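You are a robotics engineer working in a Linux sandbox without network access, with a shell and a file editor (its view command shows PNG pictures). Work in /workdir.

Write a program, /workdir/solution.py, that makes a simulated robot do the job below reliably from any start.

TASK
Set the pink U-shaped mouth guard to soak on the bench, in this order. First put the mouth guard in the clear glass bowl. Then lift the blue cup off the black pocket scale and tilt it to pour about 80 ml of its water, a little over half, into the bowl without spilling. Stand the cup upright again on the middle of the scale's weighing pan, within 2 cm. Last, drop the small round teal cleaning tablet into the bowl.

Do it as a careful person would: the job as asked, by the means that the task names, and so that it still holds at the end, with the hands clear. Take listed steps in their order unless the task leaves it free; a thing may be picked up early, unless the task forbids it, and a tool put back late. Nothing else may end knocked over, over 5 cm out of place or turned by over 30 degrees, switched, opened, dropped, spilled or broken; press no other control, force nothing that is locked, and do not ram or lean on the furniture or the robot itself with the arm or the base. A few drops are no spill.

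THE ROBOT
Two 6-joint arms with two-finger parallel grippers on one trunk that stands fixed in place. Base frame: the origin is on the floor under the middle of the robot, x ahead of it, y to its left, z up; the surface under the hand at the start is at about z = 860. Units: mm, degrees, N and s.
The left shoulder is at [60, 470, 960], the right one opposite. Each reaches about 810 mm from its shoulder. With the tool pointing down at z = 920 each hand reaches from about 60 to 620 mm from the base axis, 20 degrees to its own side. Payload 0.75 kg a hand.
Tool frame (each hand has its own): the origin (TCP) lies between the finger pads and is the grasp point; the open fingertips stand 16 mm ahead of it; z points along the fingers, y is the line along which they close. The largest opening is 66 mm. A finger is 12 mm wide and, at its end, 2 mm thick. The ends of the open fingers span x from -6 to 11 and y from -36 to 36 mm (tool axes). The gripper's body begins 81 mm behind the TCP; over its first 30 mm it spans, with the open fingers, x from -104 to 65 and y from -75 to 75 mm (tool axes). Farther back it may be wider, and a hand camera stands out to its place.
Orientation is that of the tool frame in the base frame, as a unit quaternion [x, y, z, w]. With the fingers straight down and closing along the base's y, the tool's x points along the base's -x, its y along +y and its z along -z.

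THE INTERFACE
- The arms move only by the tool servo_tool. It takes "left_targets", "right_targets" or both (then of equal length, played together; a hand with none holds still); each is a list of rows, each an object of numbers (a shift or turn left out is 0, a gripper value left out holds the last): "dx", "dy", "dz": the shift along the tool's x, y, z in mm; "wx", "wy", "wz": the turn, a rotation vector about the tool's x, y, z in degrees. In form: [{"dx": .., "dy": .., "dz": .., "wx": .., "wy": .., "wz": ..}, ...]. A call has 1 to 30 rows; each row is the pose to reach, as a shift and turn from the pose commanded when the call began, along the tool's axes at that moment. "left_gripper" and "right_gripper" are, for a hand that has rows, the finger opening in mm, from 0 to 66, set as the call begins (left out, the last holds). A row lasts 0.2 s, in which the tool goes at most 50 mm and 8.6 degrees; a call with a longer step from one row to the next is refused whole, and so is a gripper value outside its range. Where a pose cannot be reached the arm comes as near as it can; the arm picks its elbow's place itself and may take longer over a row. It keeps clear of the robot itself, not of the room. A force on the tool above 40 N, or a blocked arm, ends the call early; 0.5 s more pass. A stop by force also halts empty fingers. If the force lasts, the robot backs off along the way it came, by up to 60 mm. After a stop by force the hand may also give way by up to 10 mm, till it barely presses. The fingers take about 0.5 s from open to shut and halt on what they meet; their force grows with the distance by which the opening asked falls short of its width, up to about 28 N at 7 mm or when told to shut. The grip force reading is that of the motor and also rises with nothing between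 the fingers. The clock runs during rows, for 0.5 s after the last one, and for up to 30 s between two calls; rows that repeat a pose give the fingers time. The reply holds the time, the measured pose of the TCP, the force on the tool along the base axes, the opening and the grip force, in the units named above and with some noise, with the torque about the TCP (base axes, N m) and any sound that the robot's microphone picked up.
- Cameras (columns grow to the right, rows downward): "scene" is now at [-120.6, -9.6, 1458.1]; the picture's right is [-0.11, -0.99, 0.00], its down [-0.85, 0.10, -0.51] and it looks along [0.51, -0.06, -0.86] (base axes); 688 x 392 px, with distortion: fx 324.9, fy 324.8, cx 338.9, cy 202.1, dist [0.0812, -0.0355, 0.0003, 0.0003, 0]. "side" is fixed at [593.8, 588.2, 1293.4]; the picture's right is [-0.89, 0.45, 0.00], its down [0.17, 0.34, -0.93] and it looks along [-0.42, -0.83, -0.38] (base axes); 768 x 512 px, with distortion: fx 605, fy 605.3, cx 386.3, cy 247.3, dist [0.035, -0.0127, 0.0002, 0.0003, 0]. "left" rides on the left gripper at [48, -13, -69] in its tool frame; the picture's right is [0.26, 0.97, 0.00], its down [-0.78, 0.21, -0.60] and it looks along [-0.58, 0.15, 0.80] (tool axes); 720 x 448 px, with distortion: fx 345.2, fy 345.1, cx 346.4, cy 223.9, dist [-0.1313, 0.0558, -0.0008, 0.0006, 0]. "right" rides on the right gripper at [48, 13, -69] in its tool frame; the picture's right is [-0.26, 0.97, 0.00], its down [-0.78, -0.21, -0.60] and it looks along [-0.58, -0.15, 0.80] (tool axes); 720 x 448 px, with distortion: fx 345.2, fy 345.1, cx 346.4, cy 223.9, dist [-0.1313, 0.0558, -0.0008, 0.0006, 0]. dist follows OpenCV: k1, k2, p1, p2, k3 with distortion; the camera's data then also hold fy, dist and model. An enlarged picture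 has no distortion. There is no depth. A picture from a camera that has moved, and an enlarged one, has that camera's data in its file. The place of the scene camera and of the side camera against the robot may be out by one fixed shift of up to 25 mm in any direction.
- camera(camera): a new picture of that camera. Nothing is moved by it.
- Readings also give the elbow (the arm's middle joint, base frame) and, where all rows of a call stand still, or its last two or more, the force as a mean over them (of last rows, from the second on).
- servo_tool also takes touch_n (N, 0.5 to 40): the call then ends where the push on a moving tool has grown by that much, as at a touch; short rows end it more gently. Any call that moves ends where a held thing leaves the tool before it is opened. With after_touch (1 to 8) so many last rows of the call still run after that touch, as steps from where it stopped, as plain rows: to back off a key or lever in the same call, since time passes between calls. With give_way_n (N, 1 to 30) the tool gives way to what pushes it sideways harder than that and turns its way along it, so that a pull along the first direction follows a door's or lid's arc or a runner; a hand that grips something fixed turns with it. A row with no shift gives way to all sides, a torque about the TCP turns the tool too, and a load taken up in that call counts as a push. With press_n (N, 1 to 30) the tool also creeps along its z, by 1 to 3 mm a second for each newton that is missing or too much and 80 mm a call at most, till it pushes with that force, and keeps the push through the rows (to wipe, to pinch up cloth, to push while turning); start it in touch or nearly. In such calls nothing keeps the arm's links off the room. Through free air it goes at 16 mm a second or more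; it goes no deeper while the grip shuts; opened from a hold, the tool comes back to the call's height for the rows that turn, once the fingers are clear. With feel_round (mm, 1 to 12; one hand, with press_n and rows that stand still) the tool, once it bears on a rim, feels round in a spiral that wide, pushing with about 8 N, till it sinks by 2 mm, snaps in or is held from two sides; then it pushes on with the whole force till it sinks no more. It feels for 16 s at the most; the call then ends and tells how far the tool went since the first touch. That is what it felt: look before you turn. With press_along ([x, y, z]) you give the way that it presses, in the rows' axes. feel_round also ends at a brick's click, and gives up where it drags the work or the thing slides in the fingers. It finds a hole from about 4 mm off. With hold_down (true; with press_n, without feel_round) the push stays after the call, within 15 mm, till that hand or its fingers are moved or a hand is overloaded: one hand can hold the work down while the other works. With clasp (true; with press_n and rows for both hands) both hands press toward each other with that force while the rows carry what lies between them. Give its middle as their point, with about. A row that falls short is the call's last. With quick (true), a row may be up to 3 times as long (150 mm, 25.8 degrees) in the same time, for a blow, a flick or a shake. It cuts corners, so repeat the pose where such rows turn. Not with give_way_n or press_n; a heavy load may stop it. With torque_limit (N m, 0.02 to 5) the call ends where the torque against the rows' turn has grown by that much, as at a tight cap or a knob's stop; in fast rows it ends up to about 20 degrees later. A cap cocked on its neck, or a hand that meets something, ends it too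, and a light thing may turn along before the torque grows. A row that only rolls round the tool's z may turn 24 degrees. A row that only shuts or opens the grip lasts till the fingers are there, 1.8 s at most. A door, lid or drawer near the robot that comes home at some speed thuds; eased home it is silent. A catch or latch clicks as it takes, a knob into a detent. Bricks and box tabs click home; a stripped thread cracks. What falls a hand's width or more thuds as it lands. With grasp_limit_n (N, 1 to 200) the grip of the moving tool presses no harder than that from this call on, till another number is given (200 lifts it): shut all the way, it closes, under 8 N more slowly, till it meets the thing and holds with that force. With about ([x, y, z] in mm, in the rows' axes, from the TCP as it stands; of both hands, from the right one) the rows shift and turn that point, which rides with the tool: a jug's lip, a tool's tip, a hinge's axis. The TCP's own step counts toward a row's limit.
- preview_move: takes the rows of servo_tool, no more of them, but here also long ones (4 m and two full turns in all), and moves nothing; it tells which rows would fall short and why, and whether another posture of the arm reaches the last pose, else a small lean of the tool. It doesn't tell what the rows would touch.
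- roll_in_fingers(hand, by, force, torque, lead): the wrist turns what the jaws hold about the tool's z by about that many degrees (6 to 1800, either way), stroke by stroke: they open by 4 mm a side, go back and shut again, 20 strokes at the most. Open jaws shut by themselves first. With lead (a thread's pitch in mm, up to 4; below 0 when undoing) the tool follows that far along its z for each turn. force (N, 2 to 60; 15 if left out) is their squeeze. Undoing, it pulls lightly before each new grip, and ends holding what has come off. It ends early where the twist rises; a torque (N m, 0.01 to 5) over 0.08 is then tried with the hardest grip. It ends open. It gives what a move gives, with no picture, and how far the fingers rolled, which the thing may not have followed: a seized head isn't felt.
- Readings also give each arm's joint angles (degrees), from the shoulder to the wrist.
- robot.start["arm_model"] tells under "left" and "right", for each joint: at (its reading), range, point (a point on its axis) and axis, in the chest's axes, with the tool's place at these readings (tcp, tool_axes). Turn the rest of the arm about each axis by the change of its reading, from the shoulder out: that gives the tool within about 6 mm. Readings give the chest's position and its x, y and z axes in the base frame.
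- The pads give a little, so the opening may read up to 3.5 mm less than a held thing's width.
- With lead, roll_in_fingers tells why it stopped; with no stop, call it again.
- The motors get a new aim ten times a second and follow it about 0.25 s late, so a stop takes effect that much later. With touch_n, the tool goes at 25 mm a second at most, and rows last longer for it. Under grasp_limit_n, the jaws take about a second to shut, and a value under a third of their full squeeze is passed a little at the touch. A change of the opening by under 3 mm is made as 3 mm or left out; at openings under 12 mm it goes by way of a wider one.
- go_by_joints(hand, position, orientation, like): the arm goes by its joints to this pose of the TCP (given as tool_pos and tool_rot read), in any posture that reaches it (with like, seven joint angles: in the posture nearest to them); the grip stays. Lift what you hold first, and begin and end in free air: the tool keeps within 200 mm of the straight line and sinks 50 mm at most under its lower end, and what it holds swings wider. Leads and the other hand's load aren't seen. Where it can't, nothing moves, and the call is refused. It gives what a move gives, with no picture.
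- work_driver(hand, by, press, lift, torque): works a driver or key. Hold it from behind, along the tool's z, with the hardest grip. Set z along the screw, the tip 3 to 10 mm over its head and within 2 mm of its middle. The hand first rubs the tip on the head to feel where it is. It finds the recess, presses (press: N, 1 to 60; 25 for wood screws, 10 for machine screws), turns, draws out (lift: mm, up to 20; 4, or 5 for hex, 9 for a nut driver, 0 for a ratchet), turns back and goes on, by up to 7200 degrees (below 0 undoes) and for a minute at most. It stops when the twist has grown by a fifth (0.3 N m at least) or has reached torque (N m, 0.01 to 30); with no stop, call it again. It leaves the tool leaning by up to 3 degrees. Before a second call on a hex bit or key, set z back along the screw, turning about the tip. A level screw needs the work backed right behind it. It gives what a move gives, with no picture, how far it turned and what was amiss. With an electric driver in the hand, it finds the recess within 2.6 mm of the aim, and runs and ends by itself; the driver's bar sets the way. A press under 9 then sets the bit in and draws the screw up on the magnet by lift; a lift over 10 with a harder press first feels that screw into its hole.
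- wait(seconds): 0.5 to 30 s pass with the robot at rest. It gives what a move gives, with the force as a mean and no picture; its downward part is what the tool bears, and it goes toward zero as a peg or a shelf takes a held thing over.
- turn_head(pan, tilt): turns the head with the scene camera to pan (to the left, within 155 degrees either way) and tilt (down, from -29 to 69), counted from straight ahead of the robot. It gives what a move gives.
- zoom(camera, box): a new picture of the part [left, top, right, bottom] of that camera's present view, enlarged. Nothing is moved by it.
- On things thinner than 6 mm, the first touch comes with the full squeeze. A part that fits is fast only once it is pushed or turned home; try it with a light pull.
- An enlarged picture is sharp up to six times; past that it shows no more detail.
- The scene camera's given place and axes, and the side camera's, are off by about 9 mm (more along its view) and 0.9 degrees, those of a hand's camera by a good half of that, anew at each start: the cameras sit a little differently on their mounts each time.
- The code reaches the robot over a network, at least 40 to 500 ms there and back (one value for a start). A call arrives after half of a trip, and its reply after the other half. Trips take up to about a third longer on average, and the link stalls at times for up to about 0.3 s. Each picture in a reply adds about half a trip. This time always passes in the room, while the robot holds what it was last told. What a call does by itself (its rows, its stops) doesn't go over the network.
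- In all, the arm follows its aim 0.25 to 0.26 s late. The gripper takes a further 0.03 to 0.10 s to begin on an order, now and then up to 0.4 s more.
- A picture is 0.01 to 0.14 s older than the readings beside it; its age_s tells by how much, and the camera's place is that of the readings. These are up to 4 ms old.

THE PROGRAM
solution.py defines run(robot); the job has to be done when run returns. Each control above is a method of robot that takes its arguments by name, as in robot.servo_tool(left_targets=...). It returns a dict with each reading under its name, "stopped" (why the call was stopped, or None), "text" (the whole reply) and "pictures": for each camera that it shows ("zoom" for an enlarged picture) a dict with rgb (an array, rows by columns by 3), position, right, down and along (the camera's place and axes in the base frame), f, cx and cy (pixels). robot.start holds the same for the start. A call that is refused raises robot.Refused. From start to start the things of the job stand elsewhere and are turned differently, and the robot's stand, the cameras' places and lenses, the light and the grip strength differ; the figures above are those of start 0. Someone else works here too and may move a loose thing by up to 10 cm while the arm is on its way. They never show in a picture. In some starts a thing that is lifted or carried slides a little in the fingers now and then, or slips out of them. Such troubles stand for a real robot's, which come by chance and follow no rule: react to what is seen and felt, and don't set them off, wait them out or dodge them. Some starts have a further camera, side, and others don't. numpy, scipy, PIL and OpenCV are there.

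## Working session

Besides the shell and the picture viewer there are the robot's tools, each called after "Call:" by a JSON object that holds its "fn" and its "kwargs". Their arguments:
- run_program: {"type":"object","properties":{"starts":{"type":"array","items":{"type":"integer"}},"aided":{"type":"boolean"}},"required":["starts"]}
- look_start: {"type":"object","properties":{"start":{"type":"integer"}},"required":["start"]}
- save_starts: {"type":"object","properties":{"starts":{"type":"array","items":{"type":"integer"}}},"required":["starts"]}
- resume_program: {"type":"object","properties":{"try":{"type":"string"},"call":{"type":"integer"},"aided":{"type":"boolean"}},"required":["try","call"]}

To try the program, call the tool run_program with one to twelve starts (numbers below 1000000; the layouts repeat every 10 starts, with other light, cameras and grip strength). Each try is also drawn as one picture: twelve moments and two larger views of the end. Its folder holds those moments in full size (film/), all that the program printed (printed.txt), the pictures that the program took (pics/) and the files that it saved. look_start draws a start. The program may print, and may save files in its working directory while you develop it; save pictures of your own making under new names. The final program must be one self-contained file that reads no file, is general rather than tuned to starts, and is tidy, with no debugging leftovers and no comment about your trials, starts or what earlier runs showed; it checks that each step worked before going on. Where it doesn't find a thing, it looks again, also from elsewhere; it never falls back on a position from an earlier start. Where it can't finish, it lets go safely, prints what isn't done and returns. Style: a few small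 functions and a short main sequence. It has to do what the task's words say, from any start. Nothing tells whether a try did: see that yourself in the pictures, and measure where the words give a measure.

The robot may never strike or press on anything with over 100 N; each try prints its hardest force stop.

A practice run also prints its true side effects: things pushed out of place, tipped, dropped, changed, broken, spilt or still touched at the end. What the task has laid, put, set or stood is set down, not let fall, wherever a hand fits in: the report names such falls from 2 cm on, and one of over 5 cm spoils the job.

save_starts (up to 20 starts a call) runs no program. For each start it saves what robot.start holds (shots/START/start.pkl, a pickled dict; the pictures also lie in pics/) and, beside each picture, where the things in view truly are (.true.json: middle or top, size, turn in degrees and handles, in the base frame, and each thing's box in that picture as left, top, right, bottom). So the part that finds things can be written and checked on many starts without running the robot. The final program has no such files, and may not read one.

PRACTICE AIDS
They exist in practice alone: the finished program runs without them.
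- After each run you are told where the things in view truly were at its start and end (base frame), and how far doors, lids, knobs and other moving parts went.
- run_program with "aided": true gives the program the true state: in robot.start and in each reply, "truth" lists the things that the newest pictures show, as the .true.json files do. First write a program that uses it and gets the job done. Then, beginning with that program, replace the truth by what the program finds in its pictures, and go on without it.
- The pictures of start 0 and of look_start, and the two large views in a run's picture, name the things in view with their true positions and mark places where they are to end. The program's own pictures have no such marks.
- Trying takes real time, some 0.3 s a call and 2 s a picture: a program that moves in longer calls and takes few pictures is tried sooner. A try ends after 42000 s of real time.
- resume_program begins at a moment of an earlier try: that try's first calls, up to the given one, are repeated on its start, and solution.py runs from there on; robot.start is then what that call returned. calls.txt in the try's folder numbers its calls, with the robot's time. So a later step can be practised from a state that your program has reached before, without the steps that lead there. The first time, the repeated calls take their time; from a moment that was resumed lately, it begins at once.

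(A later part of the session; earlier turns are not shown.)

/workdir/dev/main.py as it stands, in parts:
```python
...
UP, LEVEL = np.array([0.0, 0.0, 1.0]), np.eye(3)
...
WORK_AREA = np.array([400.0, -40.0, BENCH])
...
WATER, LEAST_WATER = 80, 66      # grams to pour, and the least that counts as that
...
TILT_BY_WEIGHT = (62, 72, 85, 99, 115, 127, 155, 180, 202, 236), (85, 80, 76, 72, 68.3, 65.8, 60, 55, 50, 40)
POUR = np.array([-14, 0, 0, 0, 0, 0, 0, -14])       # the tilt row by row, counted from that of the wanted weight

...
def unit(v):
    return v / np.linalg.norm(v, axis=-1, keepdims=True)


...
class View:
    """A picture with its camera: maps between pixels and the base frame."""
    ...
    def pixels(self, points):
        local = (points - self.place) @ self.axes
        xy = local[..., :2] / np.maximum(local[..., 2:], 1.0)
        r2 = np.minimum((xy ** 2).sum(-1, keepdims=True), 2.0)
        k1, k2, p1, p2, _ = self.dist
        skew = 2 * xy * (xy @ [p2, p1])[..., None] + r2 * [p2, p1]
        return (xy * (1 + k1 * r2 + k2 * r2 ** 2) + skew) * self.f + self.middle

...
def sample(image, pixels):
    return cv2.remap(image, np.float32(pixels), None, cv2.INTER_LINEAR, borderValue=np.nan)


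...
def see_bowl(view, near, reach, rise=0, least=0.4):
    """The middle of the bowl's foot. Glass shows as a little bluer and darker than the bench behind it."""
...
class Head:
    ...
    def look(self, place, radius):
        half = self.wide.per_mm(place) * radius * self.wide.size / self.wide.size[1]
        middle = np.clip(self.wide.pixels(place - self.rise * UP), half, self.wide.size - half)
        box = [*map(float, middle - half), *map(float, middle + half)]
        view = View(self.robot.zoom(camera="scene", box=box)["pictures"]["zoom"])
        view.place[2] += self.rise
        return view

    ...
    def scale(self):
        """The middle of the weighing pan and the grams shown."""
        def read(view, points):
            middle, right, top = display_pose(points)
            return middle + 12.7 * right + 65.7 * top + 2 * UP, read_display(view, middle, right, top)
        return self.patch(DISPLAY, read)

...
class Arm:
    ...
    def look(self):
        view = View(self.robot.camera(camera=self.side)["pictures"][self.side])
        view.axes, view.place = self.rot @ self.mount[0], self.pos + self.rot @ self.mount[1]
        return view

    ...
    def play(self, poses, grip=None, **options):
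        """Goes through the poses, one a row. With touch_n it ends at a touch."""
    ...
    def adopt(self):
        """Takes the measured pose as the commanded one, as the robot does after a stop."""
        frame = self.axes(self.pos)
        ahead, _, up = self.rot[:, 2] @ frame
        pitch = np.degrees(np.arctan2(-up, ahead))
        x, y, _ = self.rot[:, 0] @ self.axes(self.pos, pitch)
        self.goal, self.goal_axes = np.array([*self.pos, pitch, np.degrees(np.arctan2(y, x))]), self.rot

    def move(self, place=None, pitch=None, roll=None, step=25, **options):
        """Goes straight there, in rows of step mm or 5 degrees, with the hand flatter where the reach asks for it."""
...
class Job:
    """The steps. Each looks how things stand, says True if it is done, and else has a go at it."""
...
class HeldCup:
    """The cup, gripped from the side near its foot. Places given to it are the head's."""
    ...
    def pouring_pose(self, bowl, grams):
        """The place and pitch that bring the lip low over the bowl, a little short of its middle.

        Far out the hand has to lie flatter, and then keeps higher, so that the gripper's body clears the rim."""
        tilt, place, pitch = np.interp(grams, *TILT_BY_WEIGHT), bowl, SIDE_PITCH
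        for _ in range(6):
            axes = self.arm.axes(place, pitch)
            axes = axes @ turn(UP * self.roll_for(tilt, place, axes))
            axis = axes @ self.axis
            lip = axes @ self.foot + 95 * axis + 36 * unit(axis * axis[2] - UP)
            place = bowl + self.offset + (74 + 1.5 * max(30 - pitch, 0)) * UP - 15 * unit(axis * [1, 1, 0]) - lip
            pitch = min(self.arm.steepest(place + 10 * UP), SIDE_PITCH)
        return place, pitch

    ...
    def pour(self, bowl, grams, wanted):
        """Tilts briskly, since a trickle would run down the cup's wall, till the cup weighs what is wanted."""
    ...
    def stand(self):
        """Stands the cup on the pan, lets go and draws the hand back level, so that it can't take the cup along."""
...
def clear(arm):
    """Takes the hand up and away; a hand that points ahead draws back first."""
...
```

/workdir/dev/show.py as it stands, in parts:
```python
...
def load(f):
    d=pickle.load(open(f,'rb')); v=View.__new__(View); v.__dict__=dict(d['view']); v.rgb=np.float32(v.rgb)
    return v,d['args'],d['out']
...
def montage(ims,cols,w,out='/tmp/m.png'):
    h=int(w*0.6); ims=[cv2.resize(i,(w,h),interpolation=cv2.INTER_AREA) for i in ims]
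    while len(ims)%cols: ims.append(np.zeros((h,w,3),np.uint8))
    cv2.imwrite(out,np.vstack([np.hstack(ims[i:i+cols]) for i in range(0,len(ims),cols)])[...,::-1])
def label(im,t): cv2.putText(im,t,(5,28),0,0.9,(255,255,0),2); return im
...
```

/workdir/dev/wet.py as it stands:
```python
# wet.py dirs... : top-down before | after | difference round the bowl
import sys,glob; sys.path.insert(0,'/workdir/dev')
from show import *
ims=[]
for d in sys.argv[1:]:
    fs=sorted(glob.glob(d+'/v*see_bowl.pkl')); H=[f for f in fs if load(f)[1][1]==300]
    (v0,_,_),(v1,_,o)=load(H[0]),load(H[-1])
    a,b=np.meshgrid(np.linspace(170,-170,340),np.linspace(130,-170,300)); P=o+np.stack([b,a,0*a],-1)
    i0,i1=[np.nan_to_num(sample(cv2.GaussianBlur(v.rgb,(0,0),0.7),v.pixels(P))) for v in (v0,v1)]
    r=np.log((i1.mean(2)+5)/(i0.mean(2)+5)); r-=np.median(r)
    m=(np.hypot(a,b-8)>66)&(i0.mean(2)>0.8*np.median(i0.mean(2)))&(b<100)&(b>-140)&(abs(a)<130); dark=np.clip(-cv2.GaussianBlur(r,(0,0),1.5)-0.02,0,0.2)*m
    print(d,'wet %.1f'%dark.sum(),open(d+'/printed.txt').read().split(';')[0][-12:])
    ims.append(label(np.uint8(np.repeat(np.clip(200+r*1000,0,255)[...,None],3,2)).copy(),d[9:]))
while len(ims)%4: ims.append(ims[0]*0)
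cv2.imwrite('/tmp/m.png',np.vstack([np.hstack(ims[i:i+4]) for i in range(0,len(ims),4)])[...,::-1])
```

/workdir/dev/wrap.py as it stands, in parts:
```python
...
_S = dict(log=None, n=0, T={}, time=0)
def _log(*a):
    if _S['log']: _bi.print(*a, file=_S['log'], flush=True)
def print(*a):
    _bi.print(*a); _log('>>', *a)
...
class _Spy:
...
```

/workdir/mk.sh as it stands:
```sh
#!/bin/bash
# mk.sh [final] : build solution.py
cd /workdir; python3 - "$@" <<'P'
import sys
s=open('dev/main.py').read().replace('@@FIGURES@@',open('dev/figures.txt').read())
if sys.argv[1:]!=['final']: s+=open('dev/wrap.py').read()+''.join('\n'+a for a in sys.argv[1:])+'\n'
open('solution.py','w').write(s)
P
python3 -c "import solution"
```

```bash
cd /workdir/runs; python3 ../dev/wet.py 021_start105 021_start106 022_*; grep -A32 "l grip (0" 022_start106/log.txt | cut -c1-150; grep -A18 "l grip (0" 021_start106/log.txt | tail -9| cut -c1-150
```

```text
021_start105 wet 145.6 Poured 78 g
021_start106 wet 169.7 Poured 86 g
022_start105 wet 89.5 Poured 72 g
022_start106 wet 1213.9 Poured 102 g
#74 l grip (0, 10) pos [443.3  75.1 902.8] w 58.4 sq 10.0
      true c [ 443.   80. 1038.] tilt 1 #76
#76 l lift pos [ 446.    74.5 1009.5] att [34.  -2.5] lag [ 0.3  0.2 30.5] w 58.4 F [ -2.  -1. -12.]
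  #78 fit see_cup [443.3  76.1 988.8] axis [ 2.5  2.2 57.2] q 0.43
      true c [ 358.   15. 1031.] tilt 3 #79
#79 l follow pos [ 361.4   10.9 1002.1] att [35.  0.] lag [-1.7  0.1 10.5] w 58.4 F [ 8. -8.  1.]
  #80 fit see_bowl [ 387.5 -141.1  860.5] axis [-0.2  0.1 57.3] q 0.92
  #81 fit see_cup [360.4  12.5 981. ] axis [-0.3  2.1 57.3] q 0.44
      true c [ 287. -186. 1044.] tilt 3 #82
#82 l pour pos [ 291.1 -188.9 1011.6] att [35.  0.] lag [-1.1 -3.2  8. ] w 58.4 F [-15.  29.  -8.]
  #83 fit see_bowl [ 386.3 -140.1  860.5] axis [-0.   0.  57.3] q 0.57
      true c [ 301. -186.  996.] tilt 39 #84
#84 l pour pos [ 290.8 -192.1  968.7] att [ 35.  -51.4] lag [-0.8  0.   0.9] w 58.4 F [-0.  2.  3.]
  #85 fit see_cup [ 276.4 -194.2  953.4] axis [35.3 11.4 43.7] q 0.45
      true c [ 300. -186.  972.] tilt 39 #86
#86 l pour pos [ 290.1 -191.8  945. ] att [ 35.  -51.4] lag [-0.7 -0.5  0.4] w 58.4 F [ 2. -4.  5.]
  #87 fit see_bowl [ 385.9 -140.2  860.5] axis [-0.   0.  57.3] q 0.32
      true g [ 374. -136.  878.] tilt 5 #88
      true c [ 302. -188.  971.] tilt 43 #88
#88 l pour pos [ 288.9 -192.5  944. ] att [ 35.  -51.4] lag [0.5 0.2 1.4] w 58.4 F [ 4. -8.  3.]
      true g [ 367. -114.  878.] tilt 9 #89
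      true c [ 286. -191.  988.] tilt 6 #89
#89 l stand pos [ 289.1 -190.6  954. ] att [35.  0.] lag [ 0.3 -1.7 37.2] w 58.4 F [ -3.   4. -11.]
      true g [ 362. -116.  879.] tilt 10 #90
      true c [ 286. -192. 1011.] tilt 6 #90
#90 l stand pos [ 288.5 -191.9  977.3] att [35.  0.] lag [ 0.9 -0.4 38.9] w 58.4 F [ -2.   3. -11.]
      true c [ 441.   77. 1024.] tilt 5 #91
#91 l stand pos [442.8  73.5 994.5] att [35.  0.] lag [-0.2  2.9 21.7] w 58.4 F [ 17. -12.  -3.]
  #92 patch scale' [393.7  95.7] [25.3 54.7]
  #93 patch scale' [393.3  95.3] [22.2 51.9]
  grams 0
  #94 fit see_cup [440.1  77.  974.7] axis [ 4.1 -2.6 57.1] q 0.45
      true c [437.  84. 959.] tilt 1 #95
  #83 fit see_bowl [ 385.7 -140.   860.5] axis [-0.1  0.  57.3] q 0.59
      true c [ 304. -189.  997.] tilt 39 #84
#84 l pour pos [ 293.8 -196.1  969.1] att [ 35.  -51.8] lag [-0.7 -0.7  1.1] w 58.4 F [ 3. -4.  4.]
  #85 fit see_cup [ 280.5 -199.7  954. ] axis [33.8 14.4 44. ] q 0.43
      true c [ 303. -189.  973.] tilt 39 #86
#86 l pour pos [ 293.1 -196.2  945.7] att [ 35.  -51.8] lag [-0.8 -1.1  0.5] w 58.4 F [ 4. -5.  4.]
  #87 fit see_bowl [ 385.2 -140.2  860.5] axis [ 0.   0.  57.3] q 0.34
      true g [ 373. -142.  878.] tilt 9 #88
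#88 l pour pos [ 292.5 -196.6  943.3] att [ 35.  -51.8] lag [-0.2 -0.7  2.9] w 58.4 F [-1.  2.  1.]
```

View /tmp/m.png

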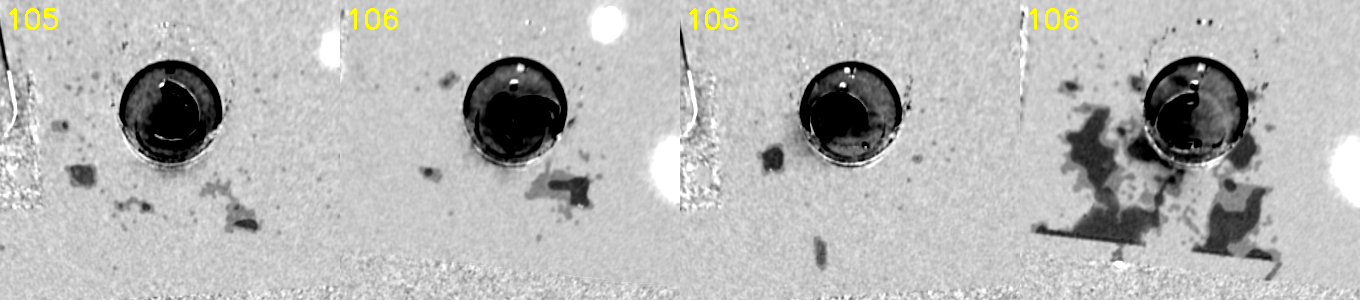

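```bash
cd /workdir; cat >> dev/wrap.py <<'P'
def _strip(o): return {k: (dict(v.__dict__, rgb=np.uint8(v.rgb[:2, :2])) if isinstance(v, View) else v) for k, v in o.__dict__.items() if k not in ('robot', 'arm', 'head', 'cup')}
_job0 = Job.__init__
def _job(s, r): _S['job'] = s; _job0(s, r)
Job.__init__ = _job
_follow0 = HeldCup.follow
def _follow(s, bowl):
    b = _follow0(s, bowl); j = _S['job']
    _pk.dump(dict(n=_S['n'], bowl=b, full=j.full, cup=_strip(s), left=_strip(j.left), right=_strip(j.right), head=_strip(j.head)), open('state.pkl', 'wb')); _log('STATE', _S['n'])
    return b
HeldCup.follow = _follow
def _restore(robot, path):
    _S['log'] = open('log.txt', 'w'); st = _pk.load(open(path, 'rb')); r = _Spy(robot); _S['n'] = st['n']
    def mk(c, d, **k):
        o = c.__new__(c); o.__dict__.update(d, **k); return o
    head = mk(Head, st['head'], robot=r); head.wide = mk(View, head.wide)
    left, right = mk(Arm, st['left'], robot=r, cup=None), mk(Arm, st['right'], robot=r, cup=None)
    left.cup = mk(HeldCup, st['cup'], arm=left, head=head)
    return mk(Job, {}, head=head, left=left, right=right, full=st['full'], aim=WATER, ends=None), st['bowl']
P
./mk.sh "HeldCup.pour=lambda *a: 1/0" "def run(robot):
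    try: _S['log'] = open('log.txt', 'w'); _run0(_Spy(robot))
    except ZeroDivisionError: pass"
```

```text
(no output)
```

Call:
{"fn": "run_program", "kwargs": {"starts": [105,106,1], "aided": true}}

```text
start 105: the program ran to its end; ended at 96 s after 80 calls; force stops 0; side effects: rinse cup is still touched; picture: runs/023_start105/film.png
truly, at the start (base frame, mm): mouth guard middle [341.0, -278.0, 865.0], turned -142.0 degrees; glass blending bowl middle [389.0, -14.0, 885.0], turned -135.0 degrees; rinse cup middle [390.0, 165.0, 927.0], turned -86.0 degrees; pocket scale pan top [390.0, 165.0, 879.0], turned -86.0 degrees; cleaning tablet middle [468.0, -180.0, 864.0], turned -39.0 degrees; tare button middle [329.0, 127.0, 879.0], slid to -0.0 (shut 0.0, open 3.0); pocket scale middle [370.0, 164.0, 869.0], turned -86.0 degrees; lipstick cap middle [563.0, 136.0, 910.0], turned -86.0 degrees; battery test button middle [576.0, -271.0, 883.0], slid to -0.0 (shut 0.0, open 3.0); lipstick middle [563.0, 136.0, 893.0], turned -86.0 degrees; sunday morning lid middle [566.0, -366.0, 884.0], turned to -0.0 degrees (shut 0.0, open 110.0); battery tester middle [606.0, -247.0, 877.0], turned -86.0 degrees; bronzer compact lid middle [569.0, 36.0, 872.0], turned to -0.0 degrees (shut 0.0, open 120.0); bronzer compact middle [569.0, 36.0, 864.0], turned -86.0 degrees; monday morning lid middle [568.0, -392.0, 884.0], turned to -0.0 degrees (shut 0.0, open 110.0); tuesday morning lid middle [569.0, -418.0, 884.0], turned to -0.0 degrees (shut 0.0, open 110.0)
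truly, at the end (base frame, mm): mouth guard middle [385.0, -17.0, 870.0], turned 136.0 degrees; glass blending bowl middle [389.0, -14.0, 885.0], turned -135.0 degrees; rinse cup middle [374.0, 134.0, 1039.0], turned -93.0 degrees; pocket scale pan top [390.0, 165.0, 879.0], turned -86.0 degrees; cleaning tablet middle [468.0, -180.0, 864.0], turned -39.0 degrees; tare button middle [329.0, 127.0, 879.0], slid to -0.0 (shut 0.0, open 3.0); pocket scale middle [370.0, 164.0, 869.0], turned -86.0 degrees; lipstick cap middle [563.0, 136.0, 910.0], turned -86.0 degrees; lipstick middle [563.0, 136.0, 893.0], turned -86.0 degrees; bronzer compact lid middle [569.0, 36.0, 872.0], turned to -0.0 degrees (shut 0.0, open 120.0); bronzer compact middle [569.0, 36.0, 864.0], turned -86.0 degrees; comb middle [634.0, 200.0, 862.0], turned 4.0 degrees; bangle middle [539.0, 353.0, 867.0], turned -86.0 degrees; jewelry dish middle [538.0, 375.0, 868.0], turned -86.0 degrees; toothbrush middle [671.0, 81.0, 868.0], turned 4.0 degrees; silver ring middle [517.0, 414.0, 867.0], turned -86.0 degrees
truly, parts that move: tare button slides from 0 (shut) to 3 (open) mm: -0 at the start, -0 to -0 on the way, -0 at the end; battery test button slides from 0 (shut) to 3 (open) mm: -0 at the start, -0 to -0 on the way, -0 at the end; sunday morning lid turns from 0 (shut) to 110 (open) degrees: -0 at the start, -0 to -0 on the way, -0 at the end; bronzer compact lid turns from 0 (shut) to 120 (open) degrees: -0 at the start, -0 to -0 on the way, -0 at the end; monday morning lid turns from 0 (shut) to 110 (open) degrees: -0 at the start, -0 to -0 on the way, -0 at the end; tuesday morning lid turns from 0 (shut) to 110 (open) degrees: -0 at the start, -0 to -0 on the way, -0 at the end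; wednesday morning lid turns from 0 (shut) to 110 (open) degrees: -0 at the start, -0 to -0 on the way, -0 at the end; thursday morning lid turns from 0 (shut) to 110 (open) degrees: -0 at the start, -0 to -0 on the way, -0 at the end

start 106: the program ran to its end; ended at 114 s after 80 calls; force stops 0; side effects: rinse cup is still touched; picture: runs/023_start106/film.png
truly, at the start (base frame, mm): mouth guard middle [333.0, -308.0, 865.0], turned -123.0 degrees; glass blending bowl middle [375.0, -131.0, 885.0], turned -86.0 degrees; rinse cup middle [440.0, 82.0, 927.0], turned -96.0 degrees; pocket scale pan top [440.0, 82.0, 879.0], turned -96.0 degrees; cleaning tablet middle [478.0, -225.0, 864.0], turned -27.0 degrees; tare button middle [372.0, 55.0, 879.0], slid to -0.0 (shut 0.0, open 3.0); pocket scale middle [420.0, 84.0, 869.0], turned -96.0 degrees; battery test button middle [552.0, -379.0, 883.0], slid to -0.0 (shut 0.0, open 3.0); battery tester middle [586.0, -360.0, 877.0], turned -96.0 degrees; sunday morning lid middle [527.0, -470.0, 884.0], turned to -0.0 degrees (shut 0.0, open 110.0); battery contact spring middle [617.0, -337.0, 887.0], slid to -0.0 (shut 0.0, open 3.0); monday morning lid middle [524.0, -496.0, 884.0], turned to -0.0 degrees (shut 0.0, open 110.0); lipstick cap middle [605.0, 25.0, 910.0], turned -96.0 degrees; tuesday morning lid middle [521.0, -523.0, 884.0], turned to -0.0 degrees (shut 0.0, open 110.0); bronzer compact lid middle [595.0, -74.0, 872.0], turned to -0.0 degrees (shut 0.0, open 120.0); lipstick middle [605.0, 25.0, 893.0], turned -96.0 degrees
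truly, at the end (base frame, mm): mouth guard middle [370.0, -135.0, 870.0], turned 123.0 degrees; glass blending bowl middle [375.0, -131.0, 885.0], turned -86.0 degrees; rinse cup middle [358.0, 14.0, 1032.0], turned -109.0 degrees; pocket scale pan top [440.0, 82.0, 879.0], turned -96.0 degrees; cleaning tablet middle [478.0, -225.0, 864.0], turned -27.0 degrees; tare button middle [372.0, 55.0, 879.0], slid to -0.0 (shut 0.0, open 3.0); pocket scale middle [420.0, 84.0, 869.0], turned -96.0 degrees; lipstick cap middle [605.0, 25.0, 910.0], turned -96.0 degrees; lipstick middle [605.0, 25.0, 893.0], turned -96.0 degrees; bronzer compact lid middle [595.0, -74.0, 872.0], turned to -0.0 degrees (shut 0.0, open 120.0); bronzer compact middle [595.0, -74.0, 864.0], turned -96.0 degrees; top middle bench drawer middle [452.0, -120.0, 713.0], slid to 0.0 (shut 0.0, open 359.0); monday morning lid middle [524.0, -496.0, 884.0], turned to -0.0 degrees (shut 0.0, open 110.0); sunday morning lid middle [527.0, -470.0, 884.0], turned to -0.0 degrees (shut 0.0, open 110.0); tuesday morning lid middle [521.0, -523.0, 884.0], turned to -0.0 degrees (shut 0.0, open 110.0); wednesday morning lid middle [519.0, -549.0, 884.0], turned to -0.0 degrees (shut 0.0, open 110.0)
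truly, parts that move: tare button slides from 0 (shut) to 3 (open) mm: -0 at the start, -0 to -0 on the way, -0 at the end; battery test button slides from 0 (shut) to 3 (open) mm: -0 at the start, -0 to -0 on the way, -0 at the end; sunday morning lid turns from 0 (shut) to 110 (open) degrees: -0 at the start, -0 to -0 on the way, -0 at the end; battery contact spring slides from 0 (shut) to 3 (open) mm: -0 at the start, -0 to -0 on the way, -0 at the end; monday morning lid turns from 0 (shut) to 110 (open) degrees: -0 at the start, -0 to -0 on the way, -0 at the end; tuesday morning lid turns from 0 (shut) to 110 (open) degrees: -0 at the start, -0 to -0 on the way, -0 at the end; bronzer compact lid turns from 0 (shut) to 120 (open) degrees: -0 at the start, -0 to -0 on the way, -0 at the end; wednesday morning lid turns from 0 (shut) to 110 (open) degrees: -0 at the start, -0 to -0 on the way, -0 at the end

start 1: the program ran to its end; ended at 90 s after 82 calls; force stops 0; side effects: rinse cup is still touched; picture: runs/023_start1/film.png
truly, at the start (base frame, mm): mouth guard middle [395.0, -142.0, 865.0], turned 158.0 degrees; glass blending bowl middle [491.0, 72.0, 885.0], turned 76.0 degrees; rinse cup middle [478.0, 217.0, 927.0], turned -94.0 degrees; pocket scale pan top [478.0, 217.0, 879.0], turned -94.0 degrees; cleaning tablet middle [492.0, -259.0, 864.0], turned 76.0 degrees; tare button middle [412.0, 187.0, 879.0], slid to -0.0 (shut 0.0, open 3.0); pocket scale middle [458.0, 218.0, 869.0], turned -94.0 degrees; lipstick cap middle [645.0, 165.0, 910.0], turned -94.0 degrees; battery test button middle [605.0, -240.0, 883.0], slid to -0.0 (shut 0.0, open 3.0); bronzer compact lid middle [638.0, 65.0, 872.0], turned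 to -0.0 degrees (shut 0.0, open 120.0); lipstick middle [645.0, 165.0, 893.0], turned -94.0 degrees
truly, at the end (base frame, mm): mouth guard middle [495.0, 75.0, 870.0], turned 119.0 degrees; glass blending bowl middle [491.0, 72.0, 885.0], turned 76.0 degrees; rinse cup middle [478.0, 217.0, 1034.0], turned -95.0 degrees; pocket scale pan top [478.0, 217.0, 879.0], turned -94.0 degrees; cleaning tablet middle [492.0, -259.0, 864.0], turned 76.0 degrees; pocket scale middle [458.0, 218.0, 869.0], turned -94.0 degrees; tare button middle [412.0, 187.0, 879.0], slid to -0.0 (shut 0.0, open 3.0); lipstick cap middle [645.0, 165.0, 910.0], turned -94.0 degrees; lipstick middle [645.0, 165.0, 893.0], turned -94.0 degrees; bronzer compact lid middle [638.0, 65.0, 872.0], turned to -0.0 degrees (shut 0.0, open 120.0); bronzer compact middle [638.0, 65.0, 864.0], turned -94.0 degrees; bangle middle [650.0, 383.0, 867.0], turned -94.0 degrees; comb middle [724.0, 220.0, 862.0], turned -4.0 degrees; jewelry dish middle [651.0, 405.0, 868.0], turned -94.0 degrees; silver ring middle [636.0, 447.0, 867.0], turned -94.0 degrees; toothbrush middle [745.0, 97.0, 868.0], turned -4.0 degrees
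truly, parts that move: tare button slides from 0 (shut) to 3 (open) mm: -0 at the start, -0 to -0 on the way, -0 at the end; battery test button slides from 0 (shut) to 3 (open) mm: -0 at the start, -0 to -0 on the way, -0 at the end; bronzer compact lid turns from 0 (shut) to 120 (open) degrees: -0 at the start, -0 to -0 on the way, -0 at the end; saturday morning lid turns from 0 (shut) to 110 (open) degrees: -0 at the start, -0 to -0 on the way, -0 at the end; friday morning lid turns from 0 (shut) to 110 (open) degrees: -0 at the start, -0 to -0 on the way, -0 at the end; thursday morning lid turns from 0 (shut) to 110 (open) degrees: -0 at the start, -0 to -0 on the way, -0 at the end; wednesday morning lid turns from 0 (shut) to 110 (open) degrees: -0 at the start, -0 to -0 on the way, -0 at the end; tuesday morning lid turns from 0 (shut) to 110 (open) degrees: -0 at the start, -0 to -0 on the way, -0 at the end
```

```bash
cd /workdir; grep STATE runs/023_*/log.txt; cat > dev/x_view.py <<'P'
def run(robot):
    job, bowl = _restore(robot, '/workdir/runs/023_start106/state.pkl')
    r = job.right; R = r.robot
    for yaw in (20, 40, 60, 76):
        r.yaw = yaw - 20; r.adopt()
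        g = r.goal.copy(); rows = []
        for y in np.linspace(yaw - 16, yaw, 5):
            r.yaw = y; r.play([g])
    r.move(np.array([385, -340, 935.]), 48)
    cup = job.left.cup; arm = job.left; play = arm.play; k = [0]
    def shot():
        _pk.dump(R.camera(camera='right')['pictures']['right']['rgb'], open('s%02d.pkl' % k[0], 'wb')); k[0] += 1
    def cut(poses, *a, **o):
        if len(poses) != len(POUR) + 1 or a or o or abs(poses[0][4] - poses[-1][4]) < 1 or abs(poses[0][2]-poses[-1][2])>0.1: return play(poses, *a, **o)
        shot(); play(poses[:4]); shot(); shot(); play(poses[4:5]); shot(); shot(); shot(); play(poses[11:13]); shot(); play(poses[13:]); shot()
    arm.play = cut
    cup.pour(bowl, 195, 115)
POUR = np.array([-22, -17, -11, -6, 0, 0, 0, 0, 0, 0, 0, -6, -11, -17, -22])
P
./mk.sh "$(cat dev/x_view.py)"
```

```text
runs/023_start1/log.txt:STATE 82
runs/023_start105/log.txt:STATE 80
runs/023_start106/log.txt:STATE 80
```

Call:
{"fn": "resume_program", "kwargs": {"try": "023_start106", "call": 80}}

```text
start 106: the program ran to its end; ended at 159 s after 40 calls; force stops 0; side effects: rinse cup tipped; rinse cup is still touched; picture: runs/024_start106/film.png
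truly, at the start (base frame, mm): mouth guard middle [333.0, -308.0, 865.0], turned -123.0 degrees; glass blending bowl middle [375.0, -131.0, 885.0], turned -86.0 degrees; rinse cup middle [440.0, 82.0, 927.0], turned -96.0 degrees; pocket scale pan top [440.0, 82.0, 879.0], turned -96.0 degrees; cleaning tablet middle [478.0, -225.0, 864.0], turned -27.0 degrees; tare button middle [372.0, 55.0, 879.0], slid to -0.0 (shut 0.0, open 3.0); pocket scale middle [420.0, 84.0, 869.0], turned -96.0 degrees; battery test button middle [552.0, -379.0, 883.0], slid to -0.0 (shut 0.0, open 3.0); battery tester middle [586.0, -360.0, 877.0], turned -96.0 degrees; sunday morning lid middle [527.0, -470.0, 884.0], turned to -0.0 degrees (shut 0.0, open 110.0); battery contact spring middle [617.0, -337.0, 887.0], slid to -0.0 (shut 0.0, open 3.0); monday morning lid middle [524.0, -496.0, 884.0], turned to -0.0 degrees (shut 0.0, open 110.0); lipstick cap middle [605.0, 25.0, 910.0], turned -96.0 degrees; tuesday morning lid middle [521.0, -523.0, 884.0], turned to -0.0 degrees (shut 0.0, open 110.0); bronzer compact lid middle [595.0, -74.0, 872.0], turned to -0.0 degrees (shut 0.0, open 120.0); lipstick middle [605.0, 25.0, 893.0], turned -96.0 degrees
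truly, at the end (base frame, mm): mouth guard middle [366.0, -123.0, 877.0], turned -169.0 degrees; glass blending bowl middle [375.0, -131.0, 885.0], turned -86.0 degrees; rinse cup middle [298.0, -187.0, 971.0], turned -88.0 degrees; pocket scale pan top [440.0, 82.0, 879.0], turned -96.0 degrees; cleaning tablet middle [478.0, -225.0, 864.0], turned -27.0 degrees; battery test button middle [552.0, -379.0, 883.0], slid to -0.0 (shut 0.0, open 3.0); sunday morning lid middle [527.0, -470.0, 884.0], turned to -0.0 degrees (shut 0.0, open 110.0); battery tester middle [586.0, -360.0, 877.0], turned -96.0 degrees; monday morning lid middle [524.0, -496.0, 884.0], turned to -0.0 degrees (shut 0.0, open 110.0); tuesday morning lid middle [521.0, -523.0, 884.0], turned to -0.0 degrees (shut 0.0, open 110.0); battery contact spring middle [617.0, -337.0, 887.0], slid to -0.0 (shut 0.0, open 3.0); wednesday morning lid middle [519.0, -549.0, 884.0], turned to -0.0 degrees (shut 0.0, open 110.0); morning pill organizer middle [521.0, -549.0, 871.0], turned -96.0 degrees; dose cup middle [616.0, -458.0, 880.0], turned -96.0 degrees; thursday morning lid middle [516.0, -575.0, 884.0], turned to -0.0 degrees (shut 0.0, open 110.0); tare button middle [372.0, 55.0, 879.0], slid to -0.0 (shut 0.0, open 3.0)
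truly, parts that move: tare button slides from 0 (shut) to 3 (open) mm: -0 at the start, -0 to -0 on the way, -0 at the end; battery test button slides from 0 (shut) to 3 (open) mm: -0 at the start, -0 to -0 on the way, -0 at the end; sunday morning lid turns from 0 (shut) to 110 (open) degrees: -0 at the start, -0 to -0 on the way, -0 at the end; battery contact spring slides from 0 (shut) to 3 (open) mm: -0 at the start, -0 to -0 on the way, -0 at the end; monday morning lid turns from 0 (shut) to 110 (open) degrees: -0 at the start, -0 to -0 on the way, -0 at the end; tuesday morning lid turns from 0 (shut) to 110 (open) degrees: -0 at the start, -0 to -0 on the way, -0 at the end; bronzer compact lid turns from 0 (shut) to 120 (open) degrees: -0 at the start, -0 to -0 on the way, -0 at the end; wednesday morning lid turns from 0 (shut) to 110 (open) degrees: -0 at the start, -0 to -0 on the way, -0 at the end
```

```bash
cd /workdir/runs/024_start106; python3 - <<'P'
import sys,pickle,glob; sys.path.insert(0,'/workdir/dev')
from show import *
ims=[]
for f in sorted(glob.glob('s??.pkl')):
    im=pickle.load(open(f,'rb'))[::-1,::-1]; im=np.uint8(255*(im/255.)**0.7)
    ims.append(label(cv2.resize(im[150:400,130:550],(700,420),interpolation=cv2.INTER_CUBIC),f[:3]))
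montage(ims,4,400)
P
tail -18 calls.txt | tr '\n' ';'
```

```text
103 142.4 s servo_tool;104 142.8 s zoom;105 146.1 s servo_tool;106 146.5 s camera;107 148.4 s servo_tool;108 148.7 s zoom;109 149.4 s camera;110 151.2 s servo_tool;111 151.6 s camera;112 152.2 s camera;113 153.8 s servo_tool;114 154.2 s camera;115 154.7 s camera;116 155.3 s camera;117 156.7 s servo_tool;118 157.1 s camera;119 158.8 s servo_tool;120 159.1 s camera;
```

View /tmp/m.png

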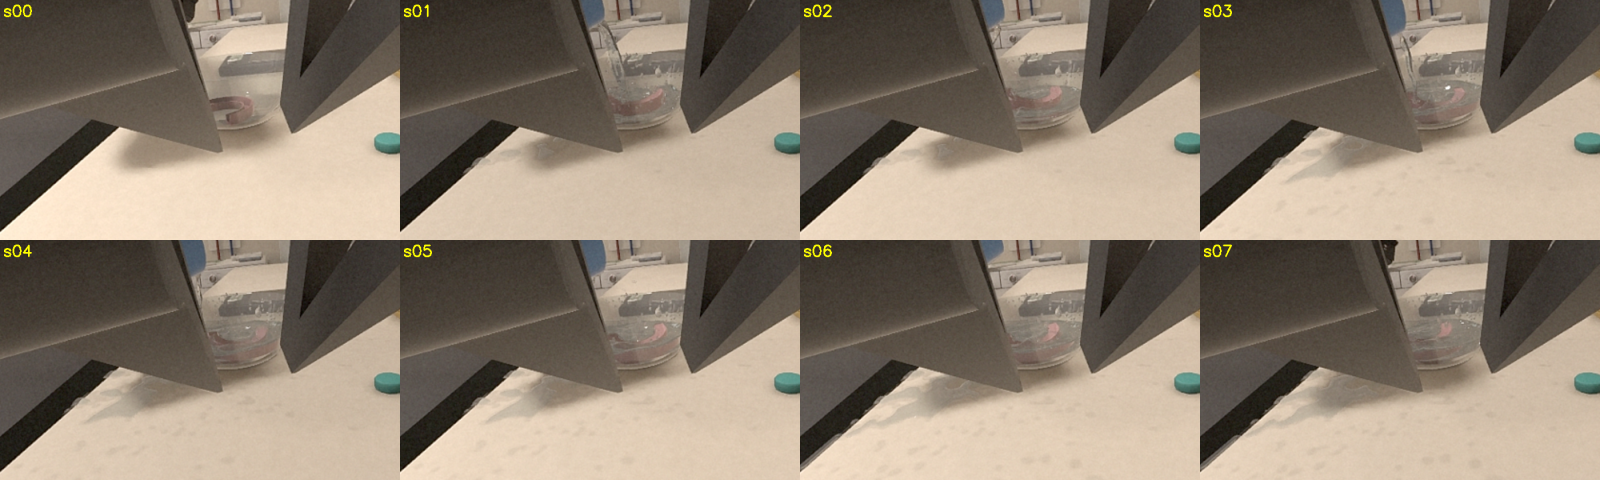

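```bash
cd /workdir; python3 - <<'P'
s=open('dev/main.py').read()
def rep(a,b,n=1):
    global s
    assert s.count(a)==n,(a,s.count(a)); s=s.replace(a,b)
rep("(74 + 1.5 * max(30 - pitch, 0)) * UP - 15 * unit(axis * [1, 1, 0]) - lip","(LIP[1] + 1.5 * max(30 - pitch, 0)) * UP + LIP[0] * unit(axis * [1, 1, 0]) - lip")
rep("POUR = np.array([-14, 0, 0, 0, 0, 0, 0, -14])  ","LIP = -15, 74\nPOUR = np.array([-22, -17, -11, -6, 0, 0, 0, 0, 0, 0, 0, -6, -11, -17, -22])  ")
open('dev/main.py','w').write(s)
P
cat > dev/x_pour.py <<'P'
def run(robot):
    import glob
    p = np.array(robot.start['pictures']['zoom']['position'])
    path = min(glob.glob('/workdir/runs/023_*/v0[78][0-9]_see_bowl.pkl'), key=lambda f: np.abs(np.int16(_pk.load(open(f, 'rb'))['view']['rgb'][:50, :50]) - robot.start['pictures']['zoom']['rgb'][:50, :50]).mean())
    d = path.rsplit('/', 1)[0]
    job, bowl = _restore(robot, d + '/state.pkl')
    cup = job.left.cup; cup.check_bowl = lambda b: 0
    cup.pour(bowl, 195, 115); cup.stand(); clear(job.left)
    grams = job.head.scale()[1]; v1 = job.head.look(WORK_AREA, 250)
    v0 = View.__new__(View); v0.__dict__ = _pk.load(open(sorted(glob.glob(d + '/v*see_bowl.pkl'))[0], 'rb'))['view']; v0.rgb = np.float32(v0.rgb)
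    a, b = np.meshgrid(np.linspace(170, -170, 340), np.linspace(130, -170, 300)); P = bowl + np.stack([b, a, 0 * a], -1)
    i0, i1 = [np.nan_to_num(sample(cv2.GaussianBlur(v.rgb, (0, 0), 0.7), v.pixels(P))) for v in (v0, v1)]
    r = np.log((i1.mean(2) + 5) / (i0.mean(2) + 5)); r -= np.median(r)
    m = (np.hypot(a, b - 8) > 66) & (i0.mean(2) > 0.8 * np.median(i0.mean(2))) & (b < 120) & (b > -140) & (abs(a) < 130)
    cv2.imwrite('wet.png', np.uint8(np.clip(200 + r * 1000, 0, 255)))
    print(LIP, 'poured', 195 - grams, 'wet %.0f' % (np.clip(-cv2.GaussianBlur(r, (0, 0), 1.5) - 0.02, 0, 0.2) * m).sum())
P
./mk.sh "$(cat dev/x_pour.py)" "LIP=5,81"
```

```text
(no output)
```

Call:
{"fn": "resume_program", "kwargs": {"try": "023_start106", "call": 80}}

```text
start 106: the program ran to its end; ended at 163 s after 25 calls; force stops 0; side effects: none; picture: runs/025_start106/film.png
truly, at the start (base frame, mm): mouth guard middle [333.0, -308.0, 865.0], turned -123.0 degrees; glass blending bowl middle [375.0, -131.0, 885.0], turned -86.0 degrees; rinse cup middle [440.0, 82.0, 927.0], turned -96.0 degrees; pocket scale pan top [440.0, 82.0, 879.0], turned -96.0 degrees; cleaning tablet middle [478.0, -225.0, 864.0], turned -27.0 degrees; tare button middle [372.0, 55.0, 879.0], slid to -0.0 (shut 0.0, open 3.0); pocket scale middle [420.0, 84.0, 869.0], turned -96.0 degrees; battery test button middle [552.0, -379.0, 883.0], slid to -0.0 (shut 0.0, open 3.0); battery tester middle [586.0, -360.0, 877.0], turned -96.0 degrees; sunday morning lid middle [527.0, -470.0, 884.0], turned to -0.0 degrees (shut 0.0, open 110.0); battery contact spring middle [617.0, -337.0, 887.0], slid to -0.0 (shut 0.0, open 3.0); monday morning lid middle [524.0, -496.0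, 884.0], turned to -0.0 degrees (shut 0.0, open 110.0); lipstick cap middle [605.0, 25.0, 910.0], turned -96.0 degrees; tuesday morning lid middle [521.0, -523.0, 884.0], turned to -0.0 degrees (shut 0.0, open 110.0); bronzer compact lid middle [595.0, -74.0, 872.0], turned to -0.0 degrees (shut 0.0, open 120.0); lipstick middle [605.0, 25.0, 893.0], turned -96.0 degrees
truly, at the end (base frame, mm): mouth guard middle [377.0, -140.0, 878.0], turned 168.0 degrees; glass blending bowl middle [375.0, -131.0, 885.0], turned -86.0 degrees; rinse cup middle [438.0, 83.0, 927.0], turned -95.0 degrees; pocket scale pan top [440.0, 82.0, 879.0], turned -96.0 degrees; cleaning tablet middle [478.0, -225.0, 864.0], turned -27.0 degrees; monday morning lid middle [524.0, -496.0, 884.0], turned to -0.0 degrees (shut 0.0, open 110.0); sunday morning lid middle [527.0, -470.0, 884.0], turned to -0.0 degrees (shut 0.0, open 110.0); tuesday morning lid middle [521.0, -523.0, 884.0], turned to -0.0 degrees (shut 0.0, open 110.0); wednesday morning lid middle [519.0, -549.0, 884.0], turned to -0.0 degrees (shut 0.0, open 110.0); thursday morning lid middle [516.0, -575.0, 884.0], turned to -0.0 degrees (shut 0.0, open 110.0); friday morning lid middle [513.0, -602.0, 884.0], turned to -0.0 degrees (shut 0.0, open 110.0); morning pill organizer middle [521.0, -549.0, 871.0], turned -96.0 degrees; distilled water bottle cap middle [641.0, 383.0, 1021.0], turned -96.0 degrees; saturday morning lid middle [511.0, -628.0, 884.0], turned to -0.0 degrees (shut 0.0, open 110.0); battery test button middle [552.0, -379.0, 883.0], slid to -0.0 (shut 0.0, open 3.0); distilled water bottle middle [641.0, 383.0, 943.0], turned -96.0 degrees
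truly, parts that move: tare button slides from 0 (shut) to 3 (open) mm: -0 at the start, -0 to -0 on the way, -0 at the end; battery test button slides from 0 (shut) to 3 (open) mm: -0 at the start, -0 to -0 on the way, -0 at the end; sunday morning lid turns from 0 (shut) to 110 (open) degrees: -0 at the start, -0 to -0 on the way, -0 at the end; battery contact spring slides from 0 (shut) to 3 (open) mm: -0 at the start, -0 to -0 on the way, -0 at the end; monday morning lid turns from 0 (shut) to 110 (open) degrees: -0 at the start, -0 to -0 on the way, -0 at the end; tuesday morning lid turns from 0 (shut) to 110 (open) degrees: -0 at the start, -0 to -0 on the way, -0 at the end; bronzer compact lid turns from 0 (shut) to 120 (open) degrees: -0 at the start, -0 to -0 on the way, -0 at the end; top middle bench drawer slides from 0 (shut) to 359 (open) mm: 0 at the start, 0 to 0 on the way, 0 at the end
(5, 81) poured 86 wet 184
```

```bash
cd /workdir; ./mk.sh "$(cat dev/x_pour.py)" "LIP=5,81" "POUR=np.array([-22,-17,-11,-6,0,4,4,4,-3,-11,-19])"
```

```text
(no output)
```

Call:
{"fn": "resume_program", "kwargs": {"try": "023_start106", "call": 80}}

```text
start 106: the program ran to its end; ended at 163 s after 25 calls; force stops 0; side effects: none; picture: runs/026_start106/film.png
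truly, at the start (base frame, mm): mouth guard middle [333.0, -308.0, 865.0], turned -123.0 degrees; glass blending bowl middle [375.0, -131.0, 885.0], turned -86.0 degrees; rinse cup middle [440.0, 82.0, 927.0], turned -96.0 degrees; pocket scale pan top [440.0, 82.0, 879.0], turned -96.0 degrees; cleaning tablet middle [478.0, -225.0, 864.0], turned -27.0 degrees; tare button middle [372.0, 55.0, 879.0], slid to -0.0 (shut 0.0, open 3.0); pocket scale middle [420.0, 84.0, 869.0], turned -96.0 degrees; battery test button middle [552.0, -379.0, 883.0], slid to -0.0 (shut 0.0, open 3.0); battery tester middle [586.0, -360.0, 877.0], turned -96.0 degrees; sunday morning lid middle [527.0, -470.0, 884.0], turned to -0.0 degrees (shut 0.0, open 110.0); battery contact spring middle [617.0, -337.0, 887.0], slid to -0.0 (shut 0.0, open 3.0); monday morning lid middle [524.0, -496.0, 884.0], turned to -0.0 degrees (shut 0.0, open 110.0); lipstick cap middle [605.0, 25.0, 910.0], turned -96.0 degrees; tuesday morning lid middle [521.0, -523.0, 884.0], turned to -0.0 degrees (shut 0.0, open 110.0); bronzer compact lid middle [595.0, -74.0, 872.0], turned to -0.0 degrees (shut 0.0, open 120.0); lipstick middle [605.0, 25.0, 893.0], turned -96.0 degrees
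truly, at the end (base frame, mm): mouth guard middle [373.0, -132.0, 879.0], turned 134.0 degrees; glass blending bowl middle [375.0, -131.0, 885.0], turned -86.0 degrees; rinse cup middle [439.0, 81.0, 927.0], turned -96.0 degrees; pocket scale pan top [440.0, 82.0, 879.0], turned -96.0 degrees; cleaning tablet middle [478.0, -225.0, 864.0], turned -27.0 degrees; monday morning lid middle [524.0, -496.0, 884.0], turned to -0.0 degrees (shut 0.0, open 110.0); sunday morning lid middle [527.0, -470.0, 884.0], turned to -0.0 degrees (shut 0.0, open 110.0); tuesday morning lid middle [521.0, -523.0, 884.0], turned to -0.0 degrees (shut 0.0, open 110.0); wednesday morning lid middle [519.0, -549.0, 884.0], turned to -0.0 degrees (shut 0.0, open 110.0); thursday morning lid middle [516.0, -575.0, 884.0], turned to -0.0 degrees (shut 0.0, open 110.0); friday morning lid middle [513.0, -602.0, 884.0], turned to -0.0 degrees (shut 0.0, open 110.0); morning pill organizer middle [521.0, -549.0, 871.0], turned -96.0 degrees; distilled water bottle cap middle [641.0, 383.0, 1021.0], turned -96.0 degrees; saturday morning lid middle [511.0, -628.0, 884.0], turned to -0.0 degrees (shut 0.0, open 110.0); battery test button middle [552.0, -379.0, 883.0], slid to -0.0 (shut 0.0, open 3.0); distilled water bottle middle [641.0, 383.0, 943.0], turned -96.0 degrees
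truly, parts that move: tare button slides from 0 (shut) to 3 (open) mm: -0 at the start, -0 to -0 on the way, -0 at the end; battery test button slides from 0 (shut) to 3 (open) mm: -0 at the start, -0 to -0 on the way, -0 at the end; sunday morning lid turns from 0 (shut) to 110 (open) degrees: -0 at the start, -0 to -0 on the way, -0 at the end; battery contact spring slides from 0 (shut) to 3 (open) mm: -0 at the start, -0 to -0 on the way, -0 at the end; monday morning lid turns from 0 (shut) to 110 (open) degrees: -0 at the start, -0 to -0 on the way, -0 at the end; tuesday morning lid turns from 0 (shut) to 110 (open) degrees: -0 at the start, -0 to -0 on the way, -0 at the end; bronzer compact lid turns from 0 (shut) to 120 (open) degrees: -0 at the start, -0 to -0 on the way, -0 at the end; top middle bench drawer slides from 0 (shut) to 359 (open) mm: 0 at the start, 0 to 0 on the way, 0 at the end
(5, 81) poured 93 wet 351
```

```bash
cd /workdir/runs; python3 -c "
import cv2,numpy as np
cv2.imwrite('/tmp/m.png',np.hstack([cv2.imread(d+'/wet.png') for d in ('025_start106','026_start106')]))"
```

```text
(no output)
```

View /tmp/m.png

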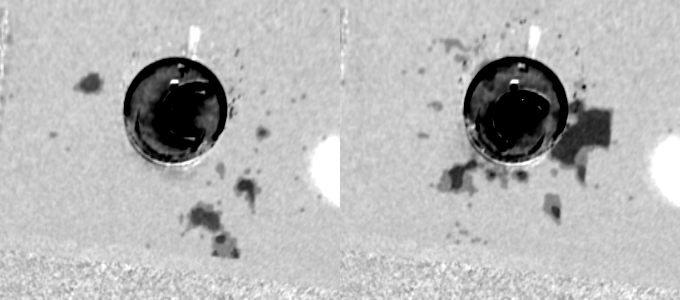

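```bash
cd /workdir; ./mk.sh "$(cat dev/x_pour.py)" "LIP=-15,74" "POUR=np.r_[-24,np.linspace(-20,0,11),0,0,0,-6,-11,-17,-22]"
```

```text
(no output)
```

Call:
{"fn": "resume_program", "kwargs": {"try": "023_start106", "call": 80}}

```text
start 106: the program ran to its end; ended at 165 s after 25 calls; force stops 0; side effects: none; picture: runs/027_start106/film.png
truly, at the start (base frame, mm): mouth guard middle [333.0, -308.0, 865.0], turned -123.0 degrees; glass blending bowl middle [375.0, -131.0, 885.0], turned -86.0 degrees; rinse cup middle [440.0, 82.0, 927.0], turned -96.0 degrees; pocket scale pan top [440.0, 82.0, 879.0], turned -96.0 degrees; cleaning tablet middle [478.0, -225.0, 864.0], turned -27.0 degrees; tare button middle [372.0, 55.0, 879.0], slid to -0.0 (shut 0.0, open 3.0); pocket scale middle [420.0, 84.0, 869.0], turned -96.0 degrees; battery test button middle [552.0, -379.0, 883.0], slid to -0.0 (shut 0.0, open 3.0); battery tester middle [586.0, -360.0, 877.0], turned -96.0 degrees; sunday morning lid middle [527.0, -470.0, 884.0], turned to -0.0 degrees (shut 0.0, open 110.0); battery contact spring middle [617.0, -337.0, 887.0], slid to -0.0 (shut 0.0, open 3.0); monday morning lid middle [524.0, -496.0, 884.0], turned to -0.0 degrees (shut 0.0, open 110.0); lipstick cap middle [605.0, 25.0, 910.0], turned -96.0 degrees; tuesday morning lid middle [521.0, -523.0, 884.0], turned to -0.0 degrees (shut 0.0, open 110.0); bronzer compact lid middle [595.0, -74.0, 872.0], turned to -0.0 degrees (shut 0.0, open 120.0); lipstick middle [605.0, 25.0, 893.0], turned -96.0 degrees
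truly, at the end (base frame, mm): mouth guard middle [356.0, -130.0, 877.0], turned 41.0 degrees; glass blending bowl middle [375.0, -131.0, 885.0], turned -86.0 degrees; rinse cup middle [439.0, 83.0, 927.0], turned -95.0 degrees; pocket scale pan top [440.0, 82.0, 879.0], turned -96.0 degrees; cleaning tablet middle [478.0, -225.0, 864.0], turned -27.0 degrees; monday morning lid middle [524.0, -496.0, 884.0], turned to -0.0 degrees (shut 0.0, open 110.0); sunday morning lid middle [527.0, -470.0, 884.0], turned to -0.0 degrees (shut 0.0, open 110.0); tuesday morning lid middle [521.0, -523.0, 884.0], turned to -0.0 degrees (shut 0.0, open 110.0); wednesday morning lid middle [519.0, -549.0, 884.0], turned to -0.0 degrees (shut 0.0, open 110.0); thursday morning lid middle [516.0, -575.0, 884.0], turned to -0.0 degrees (shut 0.0, open 110.0); friday morning lid middle [513.0, -602.0, 884.0], turned to -0.0 degrees (shut 0.0, open 110.0); morning pill organizer middle [521.0, -549.0, 871.0], turned -96.0 degrees; distilled water bottle cap middle [641.0, 383.0, 1021.0], turned -96.0 degrees; saturday morning lid middle [511.0, -628.0, 884.0], turned to -0.0 degrees (shut 0.0, open 110.0); battery test button middle [552.0, -379.0, 883.0], slid to -0.0 (shut 0.0, open 3.0); distilled water bottle middle [641.0, 383.0, 943.0], turned -96.0 degrees
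truly, parts that move: tare button slides from 0 (shut) to 3 (open) mm: -0 at the start, -0 to -0 on the way, -0 at the end; battery test button slides from 0 (shut) to 3 (open) mm: -0 at the start, -0 to -0 on the way, -0 at the end; sunday morning lid turns from 0 (shut) to 110 (open) degrees: -0 at the start, -0 to -0 on the way, -0 at the end; battery contact spring slides from 0 (shut) to 3 (open) mm: -0 at the start, -0 to -0 on the way, -0 at the end; monday morning lid turns from 0 (shut) to 110 (open) degrees: -0 at the start, -0 to -0 on the way, -0 at the end; tuesday morning lid turns from 0 (shut) to 110 (open) degrees: -0 at the start, -0 to -0 on the way, -0 at the end; bronzer compact lid turns from 0 (shut) to 120 (open) degrees: -0 at the start, -0 to -0 on the way, -0 at the end; top middle bench drawer slides from 0 (shut) to 359 (open) mm: 0 at the start, 0 to 0 on the way, 0 at the end
(-15, 74) poured 83 wet 200
```

```bash
cd /workdir; ./mk.sh "$(cat dev/x_pour.py)" "LIP=-15,74" "POUR=np.r_[-24,np.linspace(-20,0,21),0,0,-6,-11,-17,-22]"
```

```text
(no output)
```

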